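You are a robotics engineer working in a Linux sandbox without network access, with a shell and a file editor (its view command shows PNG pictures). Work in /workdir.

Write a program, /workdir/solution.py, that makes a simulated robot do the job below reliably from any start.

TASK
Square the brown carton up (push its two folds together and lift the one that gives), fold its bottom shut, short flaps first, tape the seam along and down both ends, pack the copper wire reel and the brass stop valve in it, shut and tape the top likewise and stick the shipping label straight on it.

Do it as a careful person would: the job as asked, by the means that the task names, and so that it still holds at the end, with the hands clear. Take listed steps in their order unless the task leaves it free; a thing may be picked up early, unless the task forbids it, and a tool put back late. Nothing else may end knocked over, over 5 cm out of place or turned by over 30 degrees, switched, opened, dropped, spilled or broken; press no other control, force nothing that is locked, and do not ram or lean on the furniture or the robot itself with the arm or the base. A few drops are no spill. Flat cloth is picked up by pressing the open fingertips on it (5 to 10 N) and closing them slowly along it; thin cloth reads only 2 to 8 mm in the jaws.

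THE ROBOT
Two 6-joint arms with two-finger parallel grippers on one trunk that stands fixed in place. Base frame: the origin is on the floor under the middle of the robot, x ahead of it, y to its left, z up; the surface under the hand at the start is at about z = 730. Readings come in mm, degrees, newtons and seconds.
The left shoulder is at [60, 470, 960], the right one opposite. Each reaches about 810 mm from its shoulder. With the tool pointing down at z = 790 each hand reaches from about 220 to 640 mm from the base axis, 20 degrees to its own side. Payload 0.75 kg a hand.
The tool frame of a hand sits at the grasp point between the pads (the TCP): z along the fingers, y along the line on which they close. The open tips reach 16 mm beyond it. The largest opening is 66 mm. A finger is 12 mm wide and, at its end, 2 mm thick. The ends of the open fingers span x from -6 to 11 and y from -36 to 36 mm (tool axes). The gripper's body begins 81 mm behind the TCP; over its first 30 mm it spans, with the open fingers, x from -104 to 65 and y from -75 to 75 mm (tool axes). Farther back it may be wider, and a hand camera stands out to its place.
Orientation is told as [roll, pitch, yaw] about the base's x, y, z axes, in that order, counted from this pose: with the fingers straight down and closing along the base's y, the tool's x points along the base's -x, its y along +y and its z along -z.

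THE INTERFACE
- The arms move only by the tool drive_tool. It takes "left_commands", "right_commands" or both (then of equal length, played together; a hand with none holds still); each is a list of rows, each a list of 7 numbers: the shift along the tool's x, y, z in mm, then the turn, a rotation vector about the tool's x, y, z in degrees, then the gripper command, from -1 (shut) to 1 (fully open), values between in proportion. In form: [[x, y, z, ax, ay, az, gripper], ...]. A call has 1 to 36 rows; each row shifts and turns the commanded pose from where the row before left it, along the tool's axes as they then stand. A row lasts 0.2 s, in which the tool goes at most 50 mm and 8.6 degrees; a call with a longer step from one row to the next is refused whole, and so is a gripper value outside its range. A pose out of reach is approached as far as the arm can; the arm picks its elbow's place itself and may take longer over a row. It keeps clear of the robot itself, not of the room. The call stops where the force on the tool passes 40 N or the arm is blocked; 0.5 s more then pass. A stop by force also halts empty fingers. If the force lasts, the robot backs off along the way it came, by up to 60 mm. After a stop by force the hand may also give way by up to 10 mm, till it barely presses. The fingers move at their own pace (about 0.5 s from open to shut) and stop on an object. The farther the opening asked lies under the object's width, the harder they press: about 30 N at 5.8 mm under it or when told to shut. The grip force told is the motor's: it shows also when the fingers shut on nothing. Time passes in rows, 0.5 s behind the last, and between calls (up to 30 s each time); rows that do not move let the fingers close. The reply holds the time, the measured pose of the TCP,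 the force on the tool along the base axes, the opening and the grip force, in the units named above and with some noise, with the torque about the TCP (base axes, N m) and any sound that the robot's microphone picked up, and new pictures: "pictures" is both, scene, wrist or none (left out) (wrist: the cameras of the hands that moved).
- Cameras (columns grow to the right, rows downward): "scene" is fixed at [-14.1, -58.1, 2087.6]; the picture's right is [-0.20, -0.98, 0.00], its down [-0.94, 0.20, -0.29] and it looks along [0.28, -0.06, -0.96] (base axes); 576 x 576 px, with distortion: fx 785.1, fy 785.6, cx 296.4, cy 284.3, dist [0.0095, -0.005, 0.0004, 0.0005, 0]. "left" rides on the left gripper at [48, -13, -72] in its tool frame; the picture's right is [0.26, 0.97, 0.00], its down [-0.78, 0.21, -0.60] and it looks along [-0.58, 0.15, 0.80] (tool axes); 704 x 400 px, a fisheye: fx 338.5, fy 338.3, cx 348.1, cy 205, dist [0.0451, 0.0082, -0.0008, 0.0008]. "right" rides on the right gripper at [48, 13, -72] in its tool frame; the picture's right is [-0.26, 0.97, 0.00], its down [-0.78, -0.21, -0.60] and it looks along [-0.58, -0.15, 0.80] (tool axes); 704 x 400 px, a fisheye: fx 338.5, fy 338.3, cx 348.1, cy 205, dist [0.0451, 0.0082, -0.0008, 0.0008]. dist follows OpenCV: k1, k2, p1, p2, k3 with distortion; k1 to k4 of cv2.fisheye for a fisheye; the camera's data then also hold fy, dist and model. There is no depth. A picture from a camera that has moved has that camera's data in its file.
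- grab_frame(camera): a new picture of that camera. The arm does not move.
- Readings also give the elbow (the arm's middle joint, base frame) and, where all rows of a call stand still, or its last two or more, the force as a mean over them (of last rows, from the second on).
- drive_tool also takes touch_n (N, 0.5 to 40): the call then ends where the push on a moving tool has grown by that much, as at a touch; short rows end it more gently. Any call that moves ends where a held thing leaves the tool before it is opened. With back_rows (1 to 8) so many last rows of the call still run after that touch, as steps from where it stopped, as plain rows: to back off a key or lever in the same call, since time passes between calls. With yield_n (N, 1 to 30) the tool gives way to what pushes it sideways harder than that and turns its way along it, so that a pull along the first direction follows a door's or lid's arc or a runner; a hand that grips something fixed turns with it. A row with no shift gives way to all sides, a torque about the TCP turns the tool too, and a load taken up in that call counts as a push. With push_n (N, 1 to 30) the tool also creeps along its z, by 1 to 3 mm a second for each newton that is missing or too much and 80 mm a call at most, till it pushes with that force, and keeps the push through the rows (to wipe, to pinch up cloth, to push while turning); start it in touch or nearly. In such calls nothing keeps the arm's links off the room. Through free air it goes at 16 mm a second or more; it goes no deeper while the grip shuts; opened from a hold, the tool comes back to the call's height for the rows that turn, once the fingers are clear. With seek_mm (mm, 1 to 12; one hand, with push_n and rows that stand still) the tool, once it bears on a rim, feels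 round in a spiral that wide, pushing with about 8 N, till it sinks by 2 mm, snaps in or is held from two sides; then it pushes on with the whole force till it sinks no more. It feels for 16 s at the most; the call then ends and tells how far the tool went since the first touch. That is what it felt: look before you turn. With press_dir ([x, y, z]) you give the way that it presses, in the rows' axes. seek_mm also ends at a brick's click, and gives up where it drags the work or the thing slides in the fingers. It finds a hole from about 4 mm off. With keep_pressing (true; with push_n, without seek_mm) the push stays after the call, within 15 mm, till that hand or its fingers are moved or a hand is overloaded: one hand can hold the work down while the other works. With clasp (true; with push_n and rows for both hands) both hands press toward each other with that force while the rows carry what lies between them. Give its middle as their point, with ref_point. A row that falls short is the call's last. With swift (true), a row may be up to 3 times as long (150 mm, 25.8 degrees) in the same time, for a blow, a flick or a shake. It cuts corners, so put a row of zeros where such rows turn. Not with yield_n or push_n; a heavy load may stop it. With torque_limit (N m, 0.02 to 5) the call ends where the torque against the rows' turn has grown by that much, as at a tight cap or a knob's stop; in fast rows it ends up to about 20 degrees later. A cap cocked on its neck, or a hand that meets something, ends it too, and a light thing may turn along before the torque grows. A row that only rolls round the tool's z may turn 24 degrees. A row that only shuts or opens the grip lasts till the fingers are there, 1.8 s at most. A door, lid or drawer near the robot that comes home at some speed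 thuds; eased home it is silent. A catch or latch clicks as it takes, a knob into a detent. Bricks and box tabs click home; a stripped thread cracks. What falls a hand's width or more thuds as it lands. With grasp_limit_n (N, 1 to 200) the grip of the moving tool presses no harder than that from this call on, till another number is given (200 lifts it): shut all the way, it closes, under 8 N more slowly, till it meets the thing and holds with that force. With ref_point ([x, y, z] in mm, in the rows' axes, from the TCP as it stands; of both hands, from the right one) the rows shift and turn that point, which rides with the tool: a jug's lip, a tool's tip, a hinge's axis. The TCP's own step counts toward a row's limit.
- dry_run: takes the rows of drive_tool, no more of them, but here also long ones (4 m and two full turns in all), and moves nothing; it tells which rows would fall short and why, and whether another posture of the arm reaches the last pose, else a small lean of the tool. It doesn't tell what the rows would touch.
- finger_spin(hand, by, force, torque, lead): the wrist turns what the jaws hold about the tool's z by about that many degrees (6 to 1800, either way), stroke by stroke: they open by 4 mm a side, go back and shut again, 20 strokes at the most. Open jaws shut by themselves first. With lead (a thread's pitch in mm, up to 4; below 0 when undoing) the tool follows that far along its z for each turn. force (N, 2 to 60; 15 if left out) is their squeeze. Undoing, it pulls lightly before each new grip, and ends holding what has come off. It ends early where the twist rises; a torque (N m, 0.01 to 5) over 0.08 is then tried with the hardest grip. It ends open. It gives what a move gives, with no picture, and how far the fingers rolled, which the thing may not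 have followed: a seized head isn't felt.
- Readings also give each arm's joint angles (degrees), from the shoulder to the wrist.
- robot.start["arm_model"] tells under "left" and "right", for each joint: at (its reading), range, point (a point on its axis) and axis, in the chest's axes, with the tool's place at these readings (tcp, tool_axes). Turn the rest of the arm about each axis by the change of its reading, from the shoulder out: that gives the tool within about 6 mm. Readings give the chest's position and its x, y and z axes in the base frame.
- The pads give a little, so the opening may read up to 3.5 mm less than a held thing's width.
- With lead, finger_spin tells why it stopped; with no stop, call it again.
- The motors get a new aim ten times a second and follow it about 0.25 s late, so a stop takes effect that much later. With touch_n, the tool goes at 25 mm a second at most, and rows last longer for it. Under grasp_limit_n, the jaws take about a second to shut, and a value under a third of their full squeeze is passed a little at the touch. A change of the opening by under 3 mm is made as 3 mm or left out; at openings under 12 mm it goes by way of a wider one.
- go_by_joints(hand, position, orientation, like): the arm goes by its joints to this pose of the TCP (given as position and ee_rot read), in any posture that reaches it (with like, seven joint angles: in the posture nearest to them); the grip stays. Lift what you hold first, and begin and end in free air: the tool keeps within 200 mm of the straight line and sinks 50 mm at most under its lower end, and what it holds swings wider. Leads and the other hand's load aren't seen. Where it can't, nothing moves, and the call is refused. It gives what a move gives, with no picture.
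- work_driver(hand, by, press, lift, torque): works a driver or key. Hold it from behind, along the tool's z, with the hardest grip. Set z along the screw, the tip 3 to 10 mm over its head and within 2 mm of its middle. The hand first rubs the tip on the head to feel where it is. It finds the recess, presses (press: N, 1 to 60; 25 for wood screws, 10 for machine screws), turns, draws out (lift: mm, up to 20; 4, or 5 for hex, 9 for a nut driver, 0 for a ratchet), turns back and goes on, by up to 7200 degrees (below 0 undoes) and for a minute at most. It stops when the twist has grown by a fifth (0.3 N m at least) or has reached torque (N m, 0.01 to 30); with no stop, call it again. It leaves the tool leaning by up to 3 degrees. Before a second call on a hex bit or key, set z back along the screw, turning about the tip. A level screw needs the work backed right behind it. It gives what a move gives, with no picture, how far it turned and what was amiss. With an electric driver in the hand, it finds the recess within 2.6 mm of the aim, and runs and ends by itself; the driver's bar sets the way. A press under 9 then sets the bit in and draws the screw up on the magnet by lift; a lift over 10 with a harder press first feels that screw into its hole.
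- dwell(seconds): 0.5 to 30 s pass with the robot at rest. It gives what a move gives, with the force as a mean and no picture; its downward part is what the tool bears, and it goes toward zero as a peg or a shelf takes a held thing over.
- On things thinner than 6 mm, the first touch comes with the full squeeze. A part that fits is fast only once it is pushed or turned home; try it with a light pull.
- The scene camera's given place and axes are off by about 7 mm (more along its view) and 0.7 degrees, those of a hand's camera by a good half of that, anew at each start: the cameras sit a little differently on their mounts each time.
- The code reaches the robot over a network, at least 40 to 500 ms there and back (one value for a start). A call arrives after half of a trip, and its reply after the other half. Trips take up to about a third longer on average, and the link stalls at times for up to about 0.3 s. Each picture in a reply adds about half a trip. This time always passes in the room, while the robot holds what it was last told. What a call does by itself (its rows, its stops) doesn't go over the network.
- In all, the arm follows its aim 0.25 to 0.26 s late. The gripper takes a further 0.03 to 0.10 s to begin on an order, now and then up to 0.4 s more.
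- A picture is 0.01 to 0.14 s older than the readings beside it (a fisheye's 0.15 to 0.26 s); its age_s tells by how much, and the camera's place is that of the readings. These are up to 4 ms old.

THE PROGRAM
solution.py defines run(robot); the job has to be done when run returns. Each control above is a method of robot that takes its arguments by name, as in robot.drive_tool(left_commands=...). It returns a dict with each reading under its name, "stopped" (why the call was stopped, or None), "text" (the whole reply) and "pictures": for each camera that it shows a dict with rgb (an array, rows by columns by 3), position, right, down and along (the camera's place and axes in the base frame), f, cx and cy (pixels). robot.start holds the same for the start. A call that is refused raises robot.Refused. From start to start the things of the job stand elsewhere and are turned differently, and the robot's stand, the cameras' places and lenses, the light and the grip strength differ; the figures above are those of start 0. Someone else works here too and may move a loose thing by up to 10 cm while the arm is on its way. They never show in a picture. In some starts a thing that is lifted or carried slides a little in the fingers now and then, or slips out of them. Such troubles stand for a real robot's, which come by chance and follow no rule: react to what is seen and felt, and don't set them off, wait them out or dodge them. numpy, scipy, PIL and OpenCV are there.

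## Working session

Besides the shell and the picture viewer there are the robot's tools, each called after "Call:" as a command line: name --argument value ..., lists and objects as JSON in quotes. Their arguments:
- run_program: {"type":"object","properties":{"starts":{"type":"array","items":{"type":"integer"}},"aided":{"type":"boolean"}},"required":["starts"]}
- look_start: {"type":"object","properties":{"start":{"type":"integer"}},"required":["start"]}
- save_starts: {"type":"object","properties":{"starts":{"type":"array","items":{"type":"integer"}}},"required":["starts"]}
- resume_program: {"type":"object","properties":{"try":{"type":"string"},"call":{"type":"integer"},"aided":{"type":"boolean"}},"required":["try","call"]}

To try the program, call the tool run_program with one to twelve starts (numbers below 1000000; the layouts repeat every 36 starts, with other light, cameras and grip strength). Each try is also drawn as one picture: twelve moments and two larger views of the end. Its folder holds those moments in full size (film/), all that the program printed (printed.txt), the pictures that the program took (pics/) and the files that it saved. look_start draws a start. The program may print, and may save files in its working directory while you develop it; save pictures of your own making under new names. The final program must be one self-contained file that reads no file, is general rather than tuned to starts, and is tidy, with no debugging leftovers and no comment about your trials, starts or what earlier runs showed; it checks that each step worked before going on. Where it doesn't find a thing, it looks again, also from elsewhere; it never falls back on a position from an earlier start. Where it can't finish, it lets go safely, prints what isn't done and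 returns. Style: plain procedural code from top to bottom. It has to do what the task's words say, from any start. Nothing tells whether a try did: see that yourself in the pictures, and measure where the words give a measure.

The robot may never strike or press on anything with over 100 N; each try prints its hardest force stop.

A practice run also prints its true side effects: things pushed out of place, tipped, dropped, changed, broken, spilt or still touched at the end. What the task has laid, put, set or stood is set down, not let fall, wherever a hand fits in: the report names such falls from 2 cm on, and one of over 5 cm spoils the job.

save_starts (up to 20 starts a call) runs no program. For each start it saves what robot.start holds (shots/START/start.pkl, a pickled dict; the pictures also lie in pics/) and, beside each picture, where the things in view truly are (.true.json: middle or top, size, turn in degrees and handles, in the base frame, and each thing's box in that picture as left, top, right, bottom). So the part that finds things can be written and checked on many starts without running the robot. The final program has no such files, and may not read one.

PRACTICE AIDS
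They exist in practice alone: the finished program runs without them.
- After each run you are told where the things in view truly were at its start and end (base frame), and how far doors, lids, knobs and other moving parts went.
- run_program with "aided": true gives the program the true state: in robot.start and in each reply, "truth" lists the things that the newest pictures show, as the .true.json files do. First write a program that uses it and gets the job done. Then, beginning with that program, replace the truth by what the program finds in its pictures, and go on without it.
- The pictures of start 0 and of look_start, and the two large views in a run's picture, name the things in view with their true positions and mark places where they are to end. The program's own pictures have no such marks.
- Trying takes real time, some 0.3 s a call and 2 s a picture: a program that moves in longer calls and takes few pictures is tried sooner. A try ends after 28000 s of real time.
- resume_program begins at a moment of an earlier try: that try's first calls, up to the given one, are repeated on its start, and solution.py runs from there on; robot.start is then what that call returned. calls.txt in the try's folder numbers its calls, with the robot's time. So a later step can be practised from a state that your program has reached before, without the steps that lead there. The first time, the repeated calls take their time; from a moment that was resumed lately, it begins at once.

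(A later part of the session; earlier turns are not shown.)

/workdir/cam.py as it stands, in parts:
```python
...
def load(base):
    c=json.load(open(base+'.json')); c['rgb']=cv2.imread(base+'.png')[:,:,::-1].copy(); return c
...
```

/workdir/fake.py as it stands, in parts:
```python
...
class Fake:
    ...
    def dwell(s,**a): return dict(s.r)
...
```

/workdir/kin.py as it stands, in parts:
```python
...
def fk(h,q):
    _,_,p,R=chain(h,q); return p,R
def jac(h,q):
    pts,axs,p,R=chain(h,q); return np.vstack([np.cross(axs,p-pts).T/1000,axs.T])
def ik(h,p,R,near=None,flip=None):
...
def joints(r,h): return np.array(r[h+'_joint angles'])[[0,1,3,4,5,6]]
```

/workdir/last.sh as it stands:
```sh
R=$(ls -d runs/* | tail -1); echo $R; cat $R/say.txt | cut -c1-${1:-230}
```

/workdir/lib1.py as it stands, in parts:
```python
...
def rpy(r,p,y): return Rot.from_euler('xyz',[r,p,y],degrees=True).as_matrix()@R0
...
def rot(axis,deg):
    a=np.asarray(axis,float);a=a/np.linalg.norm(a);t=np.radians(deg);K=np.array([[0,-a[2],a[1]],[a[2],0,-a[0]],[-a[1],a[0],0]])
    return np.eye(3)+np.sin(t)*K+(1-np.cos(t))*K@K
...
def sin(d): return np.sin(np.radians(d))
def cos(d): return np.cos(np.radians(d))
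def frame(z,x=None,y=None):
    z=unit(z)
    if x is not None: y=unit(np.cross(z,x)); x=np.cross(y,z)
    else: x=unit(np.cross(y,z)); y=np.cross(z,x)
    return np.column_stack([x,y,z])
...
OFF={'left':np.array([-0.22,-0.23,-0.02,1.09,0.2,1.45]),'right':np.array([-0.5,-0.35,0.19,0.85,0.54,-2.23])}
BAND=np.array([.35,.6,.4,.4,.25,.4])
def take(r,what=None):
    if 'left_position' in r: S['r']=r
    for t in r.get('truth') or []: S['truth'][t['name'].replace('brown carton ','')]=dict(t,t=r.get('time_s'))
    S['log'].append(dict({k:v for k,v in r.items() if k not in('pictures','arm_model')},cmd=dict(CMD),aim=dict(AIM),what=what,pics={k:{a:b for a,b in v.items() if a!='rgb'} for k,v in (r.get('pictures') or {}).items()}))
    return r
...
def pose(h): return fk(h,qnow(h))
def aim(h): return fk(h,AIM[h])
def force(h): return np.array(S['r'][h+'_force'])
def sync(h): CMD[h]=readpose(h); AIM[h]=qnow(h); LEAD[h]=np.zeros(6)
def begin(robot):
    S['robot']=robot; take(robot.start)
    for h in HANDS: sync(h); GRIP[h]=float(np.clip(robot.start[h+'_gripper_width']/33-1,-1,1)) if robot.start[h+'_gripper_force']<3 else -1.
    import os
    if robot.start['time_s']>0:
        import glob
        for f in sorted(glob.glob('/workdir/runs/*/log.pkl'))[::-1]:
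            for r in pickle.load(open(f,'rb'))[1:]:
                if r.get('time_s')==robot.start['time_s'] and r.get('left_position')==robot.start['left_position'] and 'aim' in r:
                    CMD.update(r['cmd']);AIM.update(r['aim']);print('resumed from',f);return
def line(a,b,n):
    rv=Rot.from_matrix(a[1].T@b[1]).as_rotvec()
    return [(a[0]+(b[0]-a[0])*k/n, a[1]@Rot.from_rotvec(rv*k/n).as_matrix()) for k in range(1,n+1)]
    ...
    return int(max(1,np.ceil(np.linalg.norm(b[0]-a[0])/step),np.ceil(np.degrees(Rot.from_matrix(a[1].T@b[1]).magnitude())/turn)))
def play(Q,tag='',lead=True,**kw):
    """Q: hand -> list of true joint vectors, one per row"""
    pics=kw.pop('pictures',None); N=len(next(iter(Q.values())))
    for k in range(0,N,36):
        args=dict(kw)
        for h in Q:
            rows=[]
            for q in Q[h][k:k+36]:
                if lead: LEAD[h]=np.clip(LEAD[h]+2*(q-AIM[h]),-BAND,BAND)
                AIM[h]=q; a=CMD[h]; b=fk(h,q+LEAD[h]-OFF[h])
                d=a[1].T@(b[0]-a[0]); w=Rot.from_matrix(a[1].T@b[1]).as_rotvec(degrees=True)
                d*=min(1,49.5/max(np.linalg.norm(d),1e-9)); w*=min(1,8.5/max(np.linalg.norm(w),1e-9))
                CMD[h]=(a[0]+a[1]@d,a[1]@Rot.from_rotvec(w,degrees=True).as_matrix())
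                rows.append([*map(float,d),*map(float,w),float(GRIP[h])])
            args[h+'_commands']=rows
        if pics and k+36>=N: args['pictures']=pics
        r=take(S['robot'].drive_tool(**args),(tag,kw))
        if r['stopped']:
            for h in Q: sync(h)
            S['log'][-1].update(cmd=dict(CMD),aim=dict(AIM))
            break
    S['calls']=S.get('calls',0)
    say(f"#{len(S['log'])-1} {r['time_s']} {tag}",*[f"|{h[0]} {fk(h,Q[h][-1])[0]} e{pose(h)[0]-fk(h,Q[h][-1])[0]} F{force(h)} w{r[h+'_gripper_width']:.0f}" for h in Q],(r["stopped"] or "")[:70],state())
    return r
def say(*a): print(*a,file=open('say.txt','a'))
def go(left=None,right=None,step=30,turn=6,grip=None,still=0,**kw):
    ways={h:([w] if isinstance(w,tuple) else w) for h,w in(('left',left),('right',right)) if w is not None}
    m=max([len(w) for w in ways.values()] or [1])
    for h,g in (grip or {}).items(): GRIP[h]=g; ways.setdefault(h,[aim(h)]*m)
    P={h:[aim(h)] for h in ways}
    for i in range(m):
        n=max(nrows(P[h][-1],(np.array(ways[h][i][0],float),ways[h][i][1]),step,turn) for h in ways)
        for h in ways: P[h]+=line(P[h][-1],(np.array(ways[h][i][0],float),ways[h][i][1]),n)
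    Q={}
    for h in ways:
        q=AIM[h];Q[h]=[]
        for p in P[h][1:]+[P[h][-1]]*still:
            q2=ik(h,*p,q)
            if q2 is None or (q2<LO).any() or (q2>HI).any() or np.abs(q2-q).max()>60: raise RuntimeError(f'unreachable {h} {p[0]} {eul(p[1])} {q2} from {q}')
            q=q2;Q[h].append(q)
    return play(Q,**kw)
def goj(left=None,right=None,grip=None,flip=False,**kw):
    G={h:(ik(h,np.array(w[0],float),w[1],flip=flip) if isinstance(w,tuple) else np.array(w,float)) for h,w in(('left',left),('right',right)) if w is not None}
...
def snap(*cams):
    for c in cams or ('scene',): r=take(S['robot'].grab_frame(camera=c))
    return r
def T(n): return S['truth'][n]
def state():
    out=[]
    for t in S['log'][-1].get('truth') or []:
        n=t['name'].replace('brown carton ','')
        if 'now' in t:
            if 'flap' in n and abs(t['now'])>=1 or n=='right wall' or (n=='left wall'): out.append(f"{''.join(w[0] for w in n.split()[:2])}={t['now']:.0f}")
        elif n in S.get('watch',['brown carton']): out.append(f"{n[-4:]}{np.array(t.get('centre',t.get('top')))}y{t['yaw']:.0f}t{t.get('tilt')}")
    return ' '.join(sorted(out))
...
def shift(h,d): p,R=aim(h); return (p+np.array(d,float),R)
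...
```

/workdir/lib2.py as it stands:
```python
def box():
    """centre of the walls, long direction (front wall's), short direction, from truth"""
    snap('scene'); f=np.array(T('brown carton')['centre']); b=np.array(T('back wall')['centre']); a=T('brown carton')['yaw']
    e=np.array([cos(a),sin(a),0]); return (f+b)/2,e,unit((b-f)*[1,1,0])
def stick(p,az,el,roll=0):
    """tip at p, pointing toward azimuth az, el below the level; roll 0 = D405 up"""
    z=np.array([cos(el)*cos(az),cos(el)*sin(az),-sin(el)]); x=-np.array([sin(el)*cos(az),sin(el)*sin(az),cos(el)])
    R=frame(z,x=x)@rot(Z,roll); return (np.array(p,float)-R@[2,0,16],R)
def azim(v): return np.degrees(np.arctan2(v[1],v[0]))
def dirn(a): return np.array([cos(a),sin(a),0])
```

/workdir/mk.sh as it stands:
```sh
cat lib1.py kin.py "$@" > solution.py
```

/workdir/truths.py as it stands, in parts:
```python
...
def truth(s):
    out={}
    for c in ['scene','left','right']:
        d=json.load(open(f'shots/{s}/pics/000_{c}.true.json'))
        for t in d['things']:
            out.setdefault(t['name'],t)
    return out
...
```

Call:
run_program --starts '[1]' --aided true

```text
start 1: the program ran to its end; ended at 71 s after 26 calls; force stops 0; side effects: none; picture: runs/028_start1/film.png
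truly, at the start (base frame, mm): brown carton middle [470.0, 20.0, 732.0], turned -90.0 degrees; copper wire reel middle [317.0, 237.0, 749.0], turned 128.0 degrees; brown carton inside top [425.0, 20.0, 808.0], turned -90.0 degrees; brass stop valve middle [433.0, 316.0, 750.0], turned -51.0 degrees; shipping label middle [565.0, 255.0, 805.0], turned -90.0 degrees; brown carton front bottom flap middle [381.0, 20.0, 732.0], turned to 0.0 degrees (shut 90.0, open 0.0); brown carton left bottom flap middle [385.0, 55.0, 738.0], turned to 0.0 degrees (shut 90.0, open 0.0); brown carton back bottom flap middle [381.0, -130.0, 741.0], turned to 0.0 degrees (shut 90.0, open 0.0); brown carton left wall middle [470.0, 55.0, 738.0], turned to 2.0 degrees (shut 90.0, open 0.0); brown carton back wall middle [470.0, -130.0, 741.0], turned to 178.0 degrees (shut 90.0, open 0.0); terminal block middle [407.0, 433.0, 748.0], turned -90.0 degrees; terminal cover middle [531.0, 436.0, 751.0], turned -90.0 degrees; brown carton left top flap middle [555.0, 55.0, 738.0], turned to 0.0 degrees (shut 90.0, open 0.0); brown carton front top flap middle [559.0, 20.0, 732.0], turned to 0.0 degrees (shut 90.0, open 0.0); shaft cap middle [469.0, 475.0, 746.0], turned -90.0 degrees; label feeder middle [591.0, 255.0, 767.0], turned -90.0 degrees
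truly, at the end (base frame, mm): brown carton middle [475.0, 19.0, 732.0], turned -80.0 degrees; copper wire reel middle [317.0, 237.0, 749.0], turned 128.0 degrees; brown carton inside top [431.0, 11.0, 808.0], turned -80.0 degrees; brass stop valve middle [433.0, 316.0, 750.0], turned -51.0 degrees; shipping label middle [565.0, 255.0, 805.0], turned -90.0 degrees; brown carton left wall middle [468.0, 54.0, 738.0], turned to 2.0 degrees (shut 90.0, open 0.0); brown carton left bottom flap middle [385.0, 39.0, 738.0], turned to 0.4 degrees (shut 90.0, open 0.0); brown carton front bottom flap middle [387.0, 3.0, 732.0], turned to 0.0 degrees (shut 90.0, open 0.0); brown carton left top flap middle [552.0, 69.0, 738.0], turned to 0.0 degrees (shut 90.0, open 0.0); brown carton front top flap middle [562.0, 35.0, 732.0], turned to 0.1 degrees (shut 90.0, open 0.0); red tape gun middle [494.0, -358.0, 759.0], turned 5.0 degrees; label feeder middle [591.0, 255.0, 767.0], turned -90.0 degrees; brown carton back wall middle [501.0, -128.0, 741.0], turned to 178.0 degrees (shut 90.0, open 0.0); brown carton back bottom flap middle [414.0, -144.0, 741.0], turned to 0.0 degrees (shut 90.0, open 0.0); brown carton right bottom flap middle [424.0, -178.0, 734.0], turned to -0.0 degrees (shut 90.0, open 0.0); brown carton right wall middle [508.0, -163.0, 734.0], turned to 2.0 degrees (shut 90.0, open 0.0)
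truly, parts that move: brown carton front bottom flap turns from 90 (shut) to 0 (open) degrees: 0 at the start, 0 to 0.1 on the way, 0 at the end; brown carton left bottom flap turns from 90 (shut) to 0 (open) degrees: 0 at the start, 0 to 0.4 on the way, 0.4 at the end; brown carton back bottom flap turns from 90 (shut) to 0 (open) degrees: 0 at the start, 0 to 0 on the way, 0 at the end; brown carton left wall turns from 90 (shut) to 0 (open) degrees: 2 at the start, 2 to 2 on the way, 2 at the end; brown carton back wall turns from 90 (shut) to 0 (open) degrees: 178 at the start, 178 to 178 on the way, 178 at the end; brown carton left top flap turns from 90 (shut) to 0 (open) degrees: 0 at the start, 0 to 0 on the way, 0 at the end; brown carton front top flap turns from 90 (shut) to 0 (open) degrees: 0 at the start, 0 to 0.1 on the way, 0.1 at the end; brown carton back top flap turns from 90 (shut) to 0 (open) degrees: 0 at the start, 0 to 0 on the way, 0 at the end
```

```bash
cd /workdir; sh last.sh | grep -E "drag|el " | cut -c1-150
```

```text
#3 8.8 el 103 -1 |l [424.  86. 744.] e[ 3. -1. 12.] F[-9.  9. 19.] w0  lw=2 rton[472.  18. 732.]y-90t0
#4 11.9 drag -x |l [389.  86. 744.] e[23.  3. 13.] F[10. -6. 14.] w0  lw=2 rton[462.  24. 732.]y-87t0
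#5 15.7 drag +x |l [434.  86. 744.] e[ -6. -10.  13.] F[-11.   9.  17.] w0  lw=2 rton[475.   9. 732.]y-88t0
#8 22.1 el 103 1 |l [424.  86. 744.] e[-0. -3. 13.] F[-8. 11. 12.] w66  lw=2 rton[474.  14. 732.]y-88t0
#9 25.3 drag -x |l [389.  86. 744.] e[15.  3. 13.] F[10. -7.  9.] w66  lw=2 rton[459.  24. 732.]y-84t0
#10 29.0 drag +x |l [434.  86. 744.] e[ -9. -11.  13.] F[-10.   7.  10.] w66  lw=2 rton[477.   9. 732.]y-86t0
#13 36.3 el 70 1 |l [418.  93. 743.] e[ 4. -2. 16.] F[-6.  6. 14.] w66  lw=2 rton[478.  12. 732.]y-87t0
#14 39.5 drag -x |l [383.  93. 743.] e[21.  2. 16.] F[ 7. -3.  9.] w66  lw=2 rton[465.  20. 732.]y-83t0
#15 43.2 drag +x |l [428.  93. 743.] e[ -4. -10.  16.] F[-9.  5. 13.] w66  lw=2 rton[482.   7. 732.]y-85t0
#18 48.9 el 70 1 |l [418.  93. 753.] e[-1.  0.  7.] F[-2.  2.  3.] w66  lw=2 rton[478.  14. 732.]y-85t0
#19 52.0 drag -x |l [383.  93. 753.] e[8. 2. 6.] F[ 6. -4.  2.] w66  lw=2 rton[460.  27. 732.]y-78t0
#20 55.8 drag +x |l [428.  93. 753.] e[-5. -0.  7.] F[-5.  4.  4.] w66  lw=2 rton[471.  22. 732.]y-81t0
#23 62.0 el 90 1 |l [421.  88. 747.] e[ 1. -1. 10.] F[-7.  9. 17.] w66  lw=2 rton[472.  20. 732.]y-81t0
#24 65.2 drag -x |l [386.  88. 747.] e[18.  2. 10.] F[ 9. -6. 11.] w66  lw=2 rton[460.  25. 732.]y-78t0
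#25 68.9 drag +x |l [431.  88. 747.] e[ -9. -12.  10.] F[-9.  7. 14.] w66  lw=2 rton[475.  13. 732.]y-78t0
```

```bash
cd /workdir
cat truths.py; cat > lay.py <<'E'
import cv2,numpy as np
from truths import truth
def rect(c,s,a):
    u=np.array([np.cos(np.radians(a)),np.sin(np.radians(a))]);v=np.array([-u[1],u[0]]);c=np.array(c[:2])
    return np.array([c+i*u*s[0]/2+j*v*s[1]/2 for i,j in((1,1),(1,-1),(-1,-1),(-1,1))])
P=[]
for s in range(36):
    t=truth(s);im=np.full((150,260,3),255,np.uint8);px=lambda p:np.int32(np.c_[(500-p[:,1])*.21,(780-p[:,0])*.21])
    for n,col in(('label feeder',(0,0,0)),('shipping label',(200,0,200)),('brass stop valve',(0,160,200)),('copper wire reel',(200,0,0)),('red tape gun',(0,0,255))):
        if n in t and 'size' in t[n]: cv2.polylines(im,[px(rect(t[n]['centre'],t[n]['size'],t[n]['yaw']))],True,col)
    c=t['brown carton'];a=c['yaw'];u=np.array([np.cos(np.radians(a)),np.sin(np.radians(a))])
    cv2.polylines(im,[px(rect(np.array(c['centre'][:2])+75*u,(370,253),a))],True,(40,90,140))
    for y in(470,-470): cv2.circle(im,tuple(px(np.array([[60,y]]))[0].tolist()),int(600*.21),(0,200,0))
    cv2.line(im,(105,0),(105,150),(200,200,200));cv2.line(im,(0,80),(260,80),(200,200,200));cv2.putText(im,str(s),(2,12),0,.4,(0,0,0));cv2.rectangle(im,(0,0),(259,149),(99,99,99))
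    P.append(im)
cv2.imwrite('v/m.png',np.vstack([np.hstack(P[i*6:i*6+6]) for i in range(6)]))
E
python3 lay.py
```

```text
import json,pickle,sys
def truth(s):
    out={}
    for c in ['scene','left','right']:
        d=json.load(open(f'shots/{s}/pics/000_{c}.true.json'))
        for t in d['things']:
            out.setdefault(t['name'],t)
    return out
if __name__=='__main__':
    names={}
    for s in range(36):
        T=truth(s)
        st=pickle.load(open(f'shots/{s}/start.pkl','rb'))
        print('--',s, st['left_position'],st['right_position'],st['chest position'], st['pictures']['scene']['position'])
        for n in T:
            names[n]=names.get(n,0)+1
        for n,t in T.items():
            if n in('brown carton','copper wire reel','brass stop valve','shipping label','label feeder','brown carton inside') or 'tape' in n:
                print('   ',n,t.get('centre',t.get('top')),t.get('size'),t.get('yaw'),t.get('handles',''))
    print(names)Traceback (most recent call last):
  File "/workdir/lay.py", line 11, in <module>
    c=t['brown carton'];a=c['yaw'];u=np.array([np.cos(np.radians(a)),np.sin(np.radians(a))])
      ~^^^^^^^^^^^^^^^^
KeyError: 'brown carton'
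```

View /workdir/v/m.png

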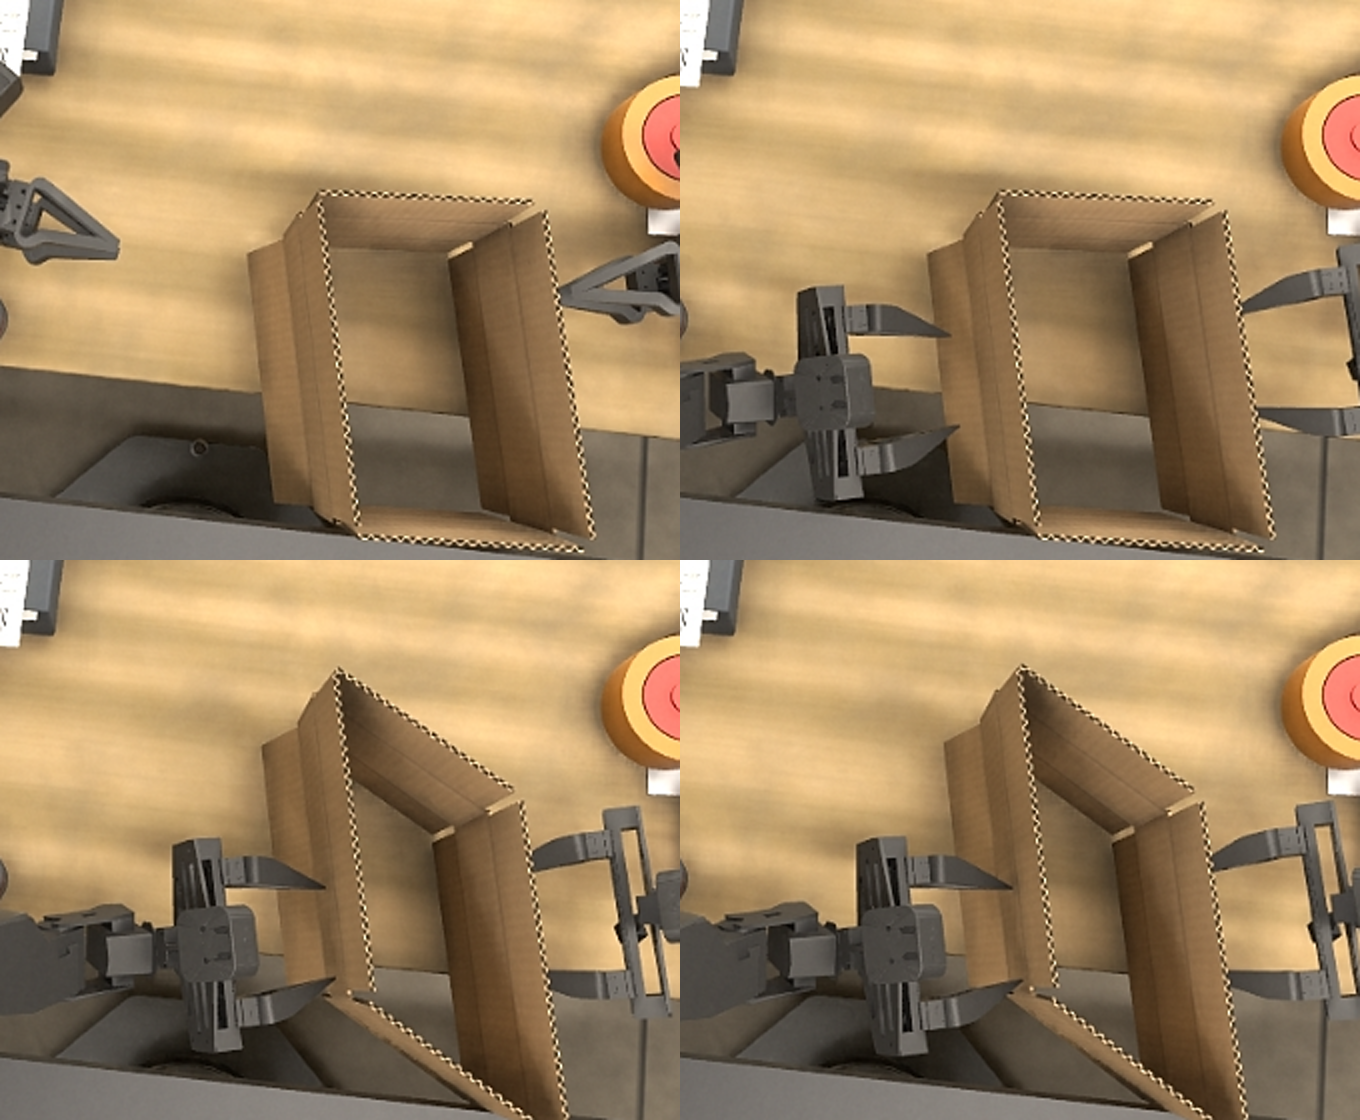

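```bash
cd /workdir; sed -i "s#open(f'shots/#open(f'/workdir/shots/#" truths.py; python3 - <<'E'
s=open('/workdir/truths.py').read()
s=s.replace("    return out\n","""    if 'brown carton' not in out:
        import numpy as np
        w=out.get('brown carton back wall') or out['brown carton left wall'];ax=-np.array(w['axis']);u=np.array([ax[1],-ax[0],0])
        c=np.array(w['pivot'])-(260 if 'back' in w['name'] else 40)*u
        out['brown carton']=dict(name='brown carton',centre=[c[0],c[1],732.],size=[220,101,4],yaw=float(np.degrees(np.arctan2(u[1],u[0]))),tilt=0)
    return out
""",1)
open('/workdir/truths.py','w').write(s)
E
python3 lay.py && echo ok
```

```text
ok
```

View /workdir/v/m.png

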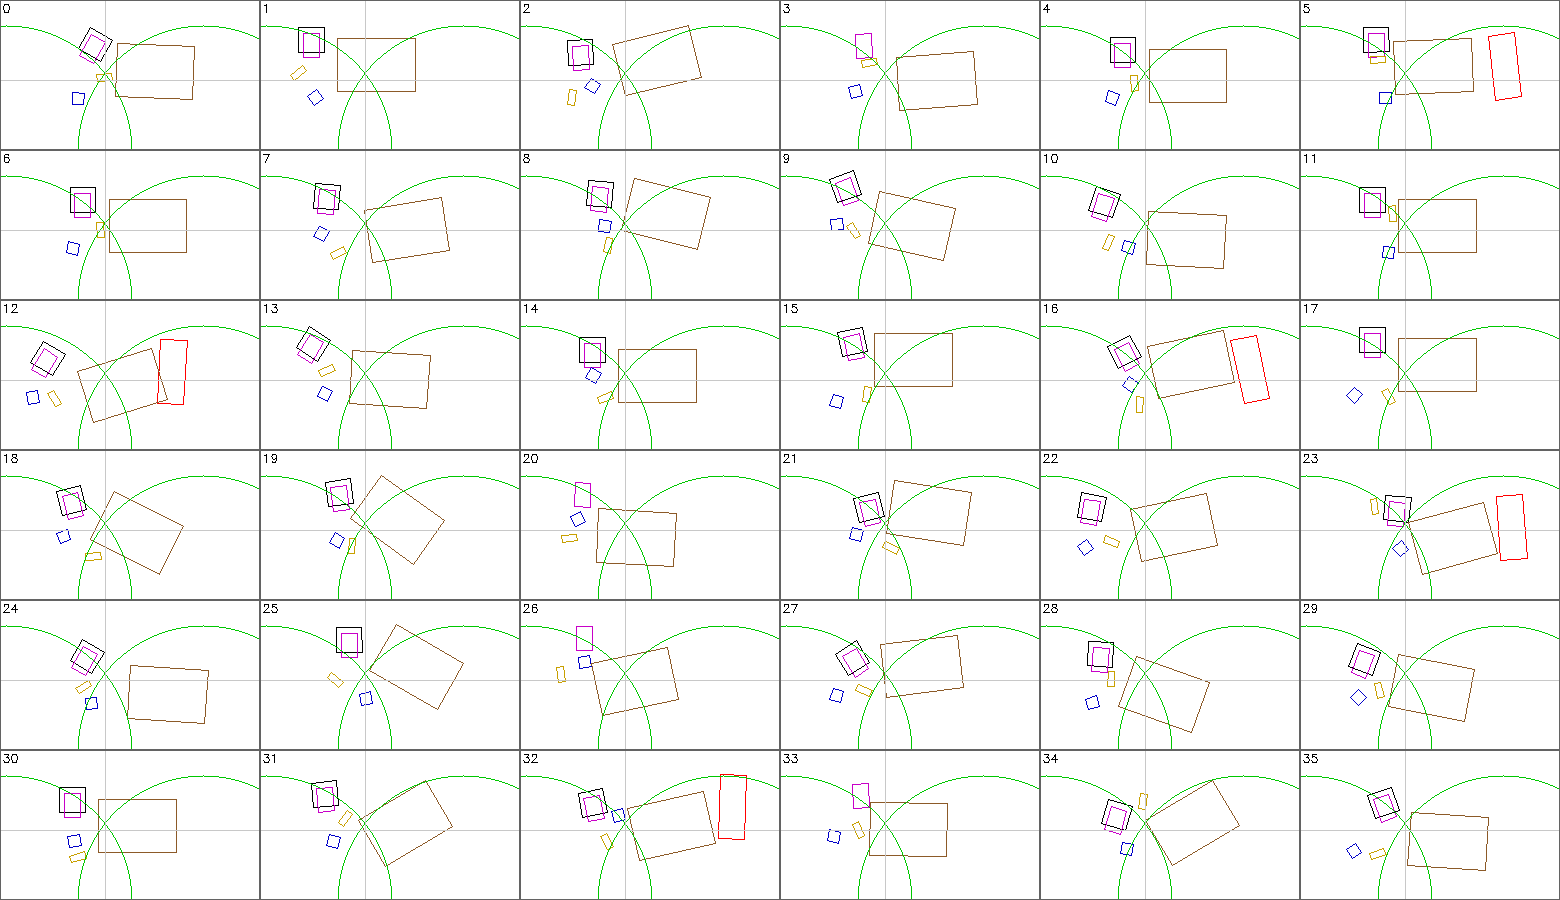

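```bash
cd /workdir
cat > e17.py <<'E'
def main(robot):
    GRIP['left']=GRIP['right']=.2
    def hands(M,e,n,gap,bl,br):
        RL=frame(cos(bl)*e-sin(bl)*n,x=-sin(bl)*e-cos(bl)*n);RR=frame(-cos(br)*e-sin(br)*n,x=sin(br)*e-cos(br)*n)
        return (M-e*gap/2-RL@[-3,0,16],RL),(M+e*gap/2-RR@[-3,0,16],RR)
    diag=lambda th:np.sqrt(220**2+150**2+2*220*150*cos(th))
    def report():
        pl,Rl=pose('left');pr,Rr=pose('right');a=pl+Rl@[-3,0,16];b=pr+Rr@[-3,0,16];O=(np.array(T('brown carton')['centre'])+T('back wall')['centre'])/2
        say(f'      gap {np.linalg.norm(a-b):.1f} diag {diag(T("left wall")["now"]):.1f} th {T("left wall")["now"]} box-mid {O-(a+b)/2}')
    def path(rows,**kw):
        W=[]
        for th,od,x,y,h,roll,yaw,bl,br in rows:
            e=dirn(yaw); n=rot(-e,roll)@Z
            W.append(hands(np.array([x,y,738.+h]),e,n,diag(th)-2*od,bl,br))
        go([w[0] for w in W],[w[1] for w in W],pictures='scene',**kw);report()
    path([(100,8,400,-55,180,0,-90,20,20),(135,8,390,-55,200,0,-90,15,15)],step=10,turn=4)
    path([(135,22,390,-55,235,0,-90,15,15)],step=8,turn=4)
    path([(135,22,390,-55,235,45,-90,10,10)],step=12,turn=5)
    path([(135,22,390,-55,235,90,-90,5,5)],step=12,turn=5)
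    take(robot.dwell(seconds=8));snap('scene');report()
    path([(135,22,400,-70,170,90,-127,-20,5)],step=12,turn=5)
    path([(135,22,400,-70,121,90,-127,-20,5)],step=6,turn=5)
    for th in (130,110,90,70):
        path([(th,0,400,-70,119,90,-127,-20,5)],step=8)
    path([(50,0,400,-70,119,90,-127,-20,5)],step=10)
    O,e,s=box(); say(O,azim(e),azim(s))
E
sh mk.sh lib2.py e17.py; python3 fake.py 022_start1 8
```

```text
resumed from /workdir/runs/022_start1/log.pkl
FAKE
24
lines; last:
      gap 342.9 diag 277.9 th 84.5 box-mid [28. 16. 28.]
[428. -54. 881.] -90.0 -88.74095479282474
```

Call:
resume_program --try "runs/022_start1" --call 8 --aided true

```text
start 1: the program ran to its end; ended at 53 s after 14 calls; force stops 0; side effects: none; picture: runs/029_start1/film.png
truly, at the start (base frame, mm): brown carton middle [470.0, 20.0, 732.0], turned -90.0 degrees; copper wire reel middle [317.0, 237.0, 749.0], turned 128.0 degrees; brown carton inside top [425.0, 20.0, 808.0], turned -90.0 degrees; brass stop valve middle [433.0, 316.0, 750.0], turned -51.0 degrees; shipping label middle [565.0, 255.0, 805.0], turned -90.0 degrees; brown carton front bottom flap middle [381.0, 20.0, 732.0], turned to 0.0 degrees (shut 90.0, open 0.0); brown carton left bottom flap middle [385.0, 55.0, 738.0], turned to 0.0 degrees (shut 90.0, open 0.0); brown carton back bottom flap middle [381.0, -130.0, 741.0], turned to 0.0 degrees (shut 90.0, open 0.0); brown carton left wall middle [470.0, 55.0, 738.0], turned to 2.0 degrees (shut 90.0, open 0.0); brown carton back wall middle [470.0, -130.0, 741.0], turned to 178.0 degrees (shut 90.0, open 0.0); terminal block middle [407.0, 433.0, 748.0], turned -90.0 degrees; terminal cover middle [531.0, 436.0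, 751.0], turned -90.0 degrees; brown carton left top flap middle [555.0, 55.0, 738.0], turned to 0.0 degrees (shut 90.0, open 0.0); brown carton front top flap middle [559.0, 20.0, 732.0], turned to 0.0 degrees (shut 90.0, open 0.0); shaft cap middle [469.0, 475.0, 746.0], turned -90.0 degrees; label feeder middle [591.0, 255.0, 767.0], turned -90.0 degrees
truly, at the end (base frame, mm): brown carton middle [401.0, 9.0, 856.0], turned 176.0 degrees; copper wire reel middle [317.0, 237.0, 749.0], turned 128.0 degrees; brown carton inside top [396.0, -68.0, 901.0], turned 176.0 degrees; brass stop valve middle [433.0, 316.0, 750.0], turned -51.0 degrees; shipping label middle [565.0, 255.0, 805.0], turned -90.0 degrees; brown carton back wall middle [417.0, -144.0, 856.0], turned to 80.1 degrees (shut 90.0, open 0.0); brown carton right wall middle [298.0, -61.0, 856.0], turned to 99.9 degrees (shut 90.0, open 0.0); brown carton front bottom flap middle [401.0, 9.0, 945.0], turned to 0.2 degrees (shut 90.0, open 0.0); brown carton left wall middle [521.0, -75.0, 856.0], turned to 99.9 degrees (shut 90.0, open 0.0); brown carton front top flap middle [401.0, 9.0, 768.0], turned to -0.3 degrees (shut 90.0, open 0.0); brown carton back top flap middle [417.0, -144.0, 768.0], turned to 0.7 degrees (shut 90.0, open 0.0); brown carton back bottom flap middle [417.0, -144.0, 945.0], turned to 0.0 degrees (shut 90.0, open 0.0); brown carton right top flap middle [298.0, -61.0, 772.0], turned to -0.0 degrees (shut 90.0, open 0.0); brown carton right bottom flap middle [298.0, -61.0, 941.0], turned to -0.0 degrees (shut 90.0, open 0.0); brown carton left bottom flap middle [521.0, -75.0, 941.0], turned to -0.0 degrees (shut 90.0, open 0.0); brown carton left top flap middle [521.0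, -75.0, 772.0], turned to 0.0 degrees (shut 90.0, open 0.0)
truly, parts that move: brown carton front bottom flap turns from 90 (shut) to 0 (open) degrees: 0 at the start, 0 to 0.2 on the way, 0.2 at the end; brown carton left bottom flap turns from 90 (shut) to 0 (open) degrees: 0 at the start, 0 to 0 on the way, -0 at the end; brown carton back bottom flap turns from 90 (shut) to 0 (open) degrees: 0 at the start, 0 to 0 on the way, 0 at the end; brown carton left wall turns from 90 (shut) to 0 (open) degrees: 2 at the start, 2 to 135 on the way, 99.9 at the end; brown carton back wall turns from 90 (shut) to 0 (open) degrees: 178 at the start, 45 to 178 on the way, 80.1 at the end; brown carton left top flap turns from 90 (shut) to 0 (open) degrees: 0 at the start, 0 to 0 on the way, 0 at the end; brown carton front top flap turns from 90 (shut) to 0 (open) degrees: 0 at the start, -0.3 to 1.1 on the way, -0.3 at the end; brown carton right wall turns from 90 (shut) to 0 (open) degrees: 84.5 at the start, 84.5 to 135 on the way, 99.9 at the end
```

```bash
cd /workdir; sh last.sh
```

```text
runs/029_start1
#1 24.5  |l [390.  31. 939.] e[4. 7. 7.] F[-4. 12.  3.] w40 |r [ 390. -141.  939.] e[ 5. -8. -8.] F[ -4. -11.   0.] w40  ft=1 lw=135 rton[407. -45. 854.]y-88t53 rw=135
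      gap 155.7 diag 155.7 th 135.0 box-mid [11. -0. -8.]
#2 26.3  |l [390.  17. 974.] e[21. 21.  4.] F[ 0. 17. -2.] w40 |r [ 390. -127.  974.] e[ 15. -23. -16.] F[ -1. -16.  -8.] w40  ft=1 lw=135 rton[420. -44. 883.]y-93t54 rw=135
      gap 156.7 diag 155.7 th 135.0 box-mid [11. -1. -8.]
#3 29.0  |l [390.  17. 973.] e[29. 26.  9.] F[-2. 17.  4.] w40 |r [ 390. -127.  973.] e[ 12. -18. -10.] F[ -8. -16.  -1.] w40  ft=1 lw=135 rton[361. -34. 907.]y-138t68 rw=135
      gap 157.8 diag 155.7 th 135.0 box-mid [  3.   0. -14.]
#4 31.8  |l [388.  17. 973.] e[31. 28.  1.] F[ 4. 14. -1.] w40 |r [ 388. -127.  973.] e[ 15. -17.  -3.] F[ -1. -13.   4.] w40  ft=1 lw=135 rton[333. -36. 962.]y-144t91 rw=135
      gap 157.9 diag 155.7 th 135.0 box-mid [ -6.   1. -12.]
      gap 158.0 diag 155.7 th 135.0 box-mid [ -6.   1. -11.]
#7 43.0  |l [435.  -9. 908.] e[34. 29.  4.] F[-0.  9. -1.] w40 |r [ 355. -127.  908.] e[-9.  5. -3.] F[-4. -5.  4.] w40  ft=1 lw=135 rton[357.   9. 898.]y177t92 rw=135
      gap 159.5 diag 155.7 th 135.0 box-mid [ -5.   5. -11.]
#8 45.6  |l [435.  -9. 859.] e[16. 10. 14.] F[-4.  6.  6.] w40 |r [ 355. -127.  859.] e[-3.  3. -2.] F[-3. -6.  5.] w40  lw=135 rton[378.   4. 856.]y165t90 rw=135
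      gap 130.3 diag 155.7 th 135.0 box-mid [ 8.  1. -9.]
#9 47.1  |l [453.  14. 857.] e[-3. -2.  9.] F[-7.  4.  3.] w40 |r [ 338. -149.  857.] e[-3.  2. -2.] F[1. 2. 2.] w40  lw=116 rton[387.   5. 856.]y171t90 rw=116
      gap 165.5 diag 203.8 th 116.4 box-mid [11.  2. -4.]
#10 48.9  |l [468.  34. 857.] e[-4. -3.  8.] F[-7.  3.  4.] w40 |r [ 323. -170.  857.] e[-2.  2. -3.] F[2. 2. 1.] w40  lw=100 rton[401.   9. 856.]y176t90 rw=100
      gap 214.7 diag 244.0 th 99.9 box-mid [12.  3. -4.]
#11 50.2  |l [482.  53. 857.] e[-4. -4.  9.] F[-8.  3.  3.] w40 |r [ 309. -188.  857.] e[-2.  2. -1.] F[1. 3. 2.] w40  lw=100 rton[401.   9. 856.]y176t90 rw=100
      gap 259.7 diag 244.0 th 99.9 box-mid [12.  3. -5.]
#12 51.6  |l [494.  68. 857.] e[-3. -4.  8.] F[-9.  2.  4.] w40 |r [ 297. -204.  857.] e[ 2.  6. -1.] F[2. 2. 2.] w40  lw=100 rton[401.   9. 856.]y176t90 rw=100
      gap 294.9 diag 244.0 th 99.9 box-mid [ 9.  2. -4.]
#13 52.5  |l [503.  81. 857.] e[ -6. -10.   8.] F[-9.  3.  4.] w40 |r [ 288. -216.  857.] e[11. 18. -1.] F[2. 2. 2.] w40  lw=100 rton[401.   9. 856.]y176t90 rw=100
      gap 304.1 diag 244.0 th 99.9 box-mid [ 7. -2. -4.]
[409. -68. 856.] 176.0 -84.02998401914299
```

```bash
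cd /workdir
cat > kfit.py <<'E'
import glob,pickle,numpy as np
exec(open('lib1.py').read());exec(open('kin.py').read())
np.set_printoptions(precision=2,suppress=True)
D={h:[] for h in HANDS}
for f in sorted(glob.glob('runs/0[12]*/log.pkl')):
    for r in pickle.load(open(f,'rb'))[1:]:
        if 'left_position' not in r or not r.get('cmd') or r.get('stopped') or r.get('what') is None: continue
        for h in HANDS:
            q=ik(h,np.array(r[h+'_position']),rpy(*r[h+'_ee_rot']),joints(r,h))
            if q is None or abs(q[4])<20: continue
            qc=ik(h,*r['cmd'][h],q)
            if qc is None: continue
            D[h].append(np.r_[qc-q,jac(h,q).T@np.r_[r[h+'_force'],r[h+'_ft_torque']]])
for h in HANDS:
    A=np.array(D[h]);print(h,len(A))
    for i in range(6):
        x,y=A[:,i],A[:,6+i];m=np.ones(len(x),bool)
        for _ in range(4):
            c=np.polyfit(x[m],y[m],1);e=y-np.polyval(c,x);m=abs(e)<2.5*e[m].std()
        print(i,'Nm/deg',c,'res',round(e[m].std(),3),'range',np.percentile(x,[2,25,75,98]))
E
python3 kfit.py
```

```text
left 366
0 Nm/deg [-1.2   0.07] res 0.423 range [-2.42 -0.17  0.53  4.64]
1 Nm/deg [-2.65 -1.52] res 2.042 range [-1.66 -0.02  1.13  2.56]
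2 Nm/deg [-1.84 -0.12] res 1.369 range [-1.17 -0.27  0.92  1.8 ]
3 Nm/deg [-0.47  0.23] res 0.338 range [-1.1   0.16  0.97  2.03]
4 Nm/deg [-1.9  -0.03] res 1.005 range [-1.7 -0.7  0.   0.8]
5 Nm/deg [-0.19 -0.08] res 0.083 range [-1.33 -0.59  0.28  3.14]
right 368
0 Nm/deg [-1.16 -0.16] res 0.517 range [-1.04 -0.16  0.44  5.69]
1 Nm/deg [-1.35 -0.1 ] res 0.827 range [-1.58 -0.93  0.34  1.45]
2 Nm/deg [-2.4  -0.24] res 0.979 range [-1.37 -0.59  0.14  0.74]
3 Nm/deg [-0.23 -0.35] res 0.376 range [-1.87 -1.08 -0.17  2.09]
4 Nm/deg [-0.34 -0.12] res 0.98 range [-0.79 -0.32  0.2   1.04]
5 Nm/deg [-0.03  0.  ] res 0.055 range [-1.38  0.12  0.8   2.03]
```

```bash
cd /workdir; cat >> kfit.py <<'E'
import cv2
im=np.full((520,1560,3),255,np.uint8)
for k,h in enumerate(HANDS):
    A=np.array(D[h])
    for i in range(6):
        sy=[20,14,14,50,40,200][i];cx,cy=130+260*i,130+260*k
        cv2.line(im,(cx-125,cy),(cx+125,cy),(200,200,200));cv2.line(im,(cx,cy-125),(cx,cy+125),(200,200,200));cv2.putText(im,f'{h} q{i+1} +-{125/sy:.1f}Nm +-5deg',(cx-120,cy-112),0,.4,(0,0,0))
        for x,y in zip(A[:,i],A[:,6+i]): cv2.circle(im,(int(cx+25*np.clip(x,-5,5)),int(cy+sy*y)),1,(200,0,0),-1)
cv2.imwrite('v/m.png',im)
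E
python3 kfit.py >/dev/null
```

```text
(no output)
```

View /workdir/v/m.png

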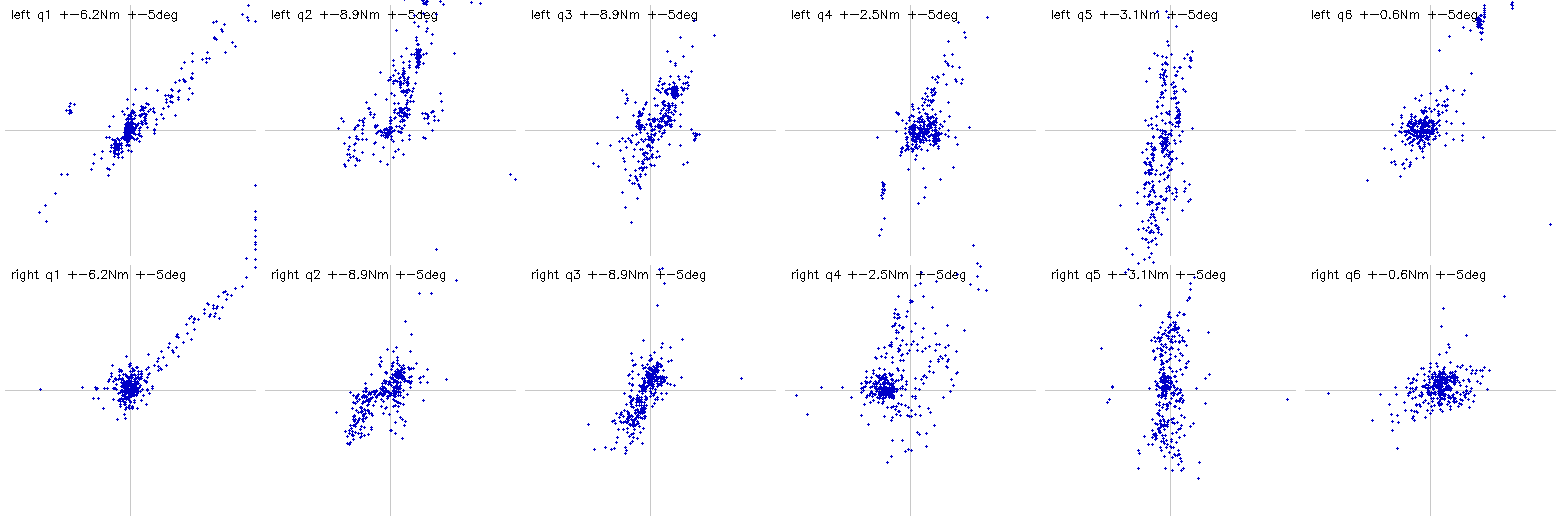

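```bash
cd /workdir; python3 - <<'E'
s=open('lib1.py').read()
s=s.replace("BAND=np.array","STIFF=np.array([1.2,4.6,4.,.6,2.,.2]); PUSH={h:np.zeros(3) for h in HANDS}; LOAD={}\nBAND=np.array")
s=s.replace("def play(Q,tag='',lead=True,**kw):","def play(Q,tag='',lead=True,F=None,**kw):")
s=s.replace("""            for q in Q[h][k:k+36]:
""","""            for j,q in enumerate(Q[h][k:k+36]):
                if F: PUSH[h]=F[h][k+j]
                w=np.r_[PUSH[h],0,0,0]
                if h in LOAD: w=w+np.r_[LOAD[h][0]*Z,np.cross(fk(h,q)[1]@LOAD[h][1]/1000,LOAD[h][0]*Z)]
""")
s=s.replace("b=fk(h,q+LEAD[h]-OFF[h])","b=fk(h,q+LEAD[h]-OFF[h]+jac(h,q).T@w/STIFF)")
s=s.replace("    P={h:[aim(h)] for h in ways}\n","    P={h:[aim(h)] for h in ways}; F={h:[PUSH[h]] for h in ways}\n")
s=s.replace("""        for h in ways: P[h]+=line(P[h][-1],(np.array(ways[h][i][0],float),ways[h][i][1]),n)
""","""        f={h:np.array(ways[h][i][2] if len(ways[h][i])>2 else np.zeros(3),float) for h in ways}
        n=max(n,*[int(np.ceil(np.linalg.norm(f[h]-F[h][-1])/3)) for h in ways])
        for h in ways: P[h]+=line(P[h][-1],(np.array(ways[h][i][0],float),ways[h][i][1]),n); F[h]+=list(np.linspace(F[h][-1],f[h],n+1)[1:])
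""")
s=s.replace("    return play(Q,**kw)\ndef goj","    return play(Q,F={h:F[h][1:]+F[h][-1:]*still for h in F},**kw)\ndef goj")
s=s.replace("LEAD[h]=np.zeros(6)","LEAD[h]=np.zeros(6); PUSH[h]=np.zeros(3)")
s=s.replace("cmd=dict(CMD),aim=dict(AIM),what","cmd=dict(CMD),aim=dict(AIM),push=dict(PUSH),grip=dict(GRIP),lead=dict(LEAD),load=dict(LOAD),what")
s=s.replace("CMD.update(r['cmd']);AIM.update(r['aim']);","CMD.update(r['cmd']);AIM.update(r['aim']);PUSH.update(r.get('push',{}));GRIP.update(r.get('grip',{}));LEAD.update(r.get('lead',{}));LOAD.update(r.get('load',{}));")
open('lib1.py','w').write(s)
E
cat > e18.py <<'E'
def main(robot):
    O,e,s=box()
    if e[0]<0: e=-e
    l=np.cross(Z,e)
    go(shift('left',[0,40,200]),shift('right',[0,-20,200]),grip={'left':-1,'right':-1})
    H=O*[1,1,0]+903*Z
    def both(th,r,off,f=0):
        out=[]
        for sg,az,el in((-1,-15,55),(1,70,66)):
            d=cos(th)*Z-sin(th)*sg*e; n=sin(th)*Z+cos(th)*sg*e
            out.append((*stick(H+sg*111.5*e+r*d+(3+off)*n,az,el,0 if sg<0 else -60),-f*n))
        return out
    goj(*[w[:2] for w in both(0,130,25)])
    go(*both(0,62,25),step=12,pictures='scene')
    for th in(15,35,55,75,95):
        go(*both(th,60,0,1.5),step=8,pictures='scene')
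    go(*both(95,60,0,1.5),still=2,pictures='both')
    for th in(70,50,30):
        go(*both(th,60,0),step=8,pictures='scene')
    go(shift('left',[-20,0,80]),shift('right',[0,0,80]))
    O,e,s=box();say(O,azim(e),azim(s))
    if e[0]<0: e=-e
    l=np.cross(Z,e);H=O*[1,1,0]+907*Z
    def longs(th,r,off,f=0):
        out=[]
        for sg in(1,-1):
            d=cos(th)*Z-sin(th)*sg*l; n=sin(th)*Z+cos(th)*sg*l
            out.append((*stick(H+sg*76.5*l+r*d+(3+off)*n,-90*sg,35),-f*n))
        return out
    goj(*[w[:2] for w in longs(0,130,50)])
    go(*longs(0,62,25),step=12,pictures='scene')
    for th in(10,20,35,55,75,90):
        go(*longs(th,60,0,2),step=6,pictures='scene')
    go(*longs(90,60,0,6),still=2,pictures='both')
    for th in(70,50,30):
        go(*longs(th,60,0),step=8,pictures='scene')
    snap('scene');say(state())
E
sh mk.sh lib2.py e18.py; python3 fake.py 029_start1 -1
```

```text
resumed from /workdir/runs/029_start1/log.pklTraceback (most recent call last):
  File "/workdir/fake.py", line 31, in <module>
    ns['run'](Fake());L=open('say.txt').read().splitlines();print('FAKE',len(L),'lines; last:',*[l[:200] for l in L[-2:]],sep='\n')
    ~~~~~~~~~^^^^^^^^
  File "<string>", line 122, in run
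  File "<string>", line 172, in main
  File "<string>", line 102, in goj
TypeError: unsupported operand type(s) for -: 'NoneType' and 'float'
```

```bash
cd /workdir; sed -i 's/((-1,-15,55),(1,70,66))/((-1,-20,50),(1,55,60))/; s/0 if sg<0 else -60/0 if sg<0 else -50/; s/both(0,130,25)/both(0,105,22)/' e18.py; sh mk.sh lib2.py e18.py; python3 fake.py 029_start1 -1
```

```text
resumed from /workdir/runs/029_start1/log.pkl
FAKE
27
lines; last:
#27 90.6  |l [412.  -7. 971.] e[1. 4. 3.] F[-9.  3.  4.] w0 |r [ 406. -128.  971.] e[-1. -4.  2.] F[2. 2. 2.] w0  lw=100 rton[401.   9. 856.]y176t90 rw=100
lw=100 rton[401.   9. 856.]y176t90 rw=100
```

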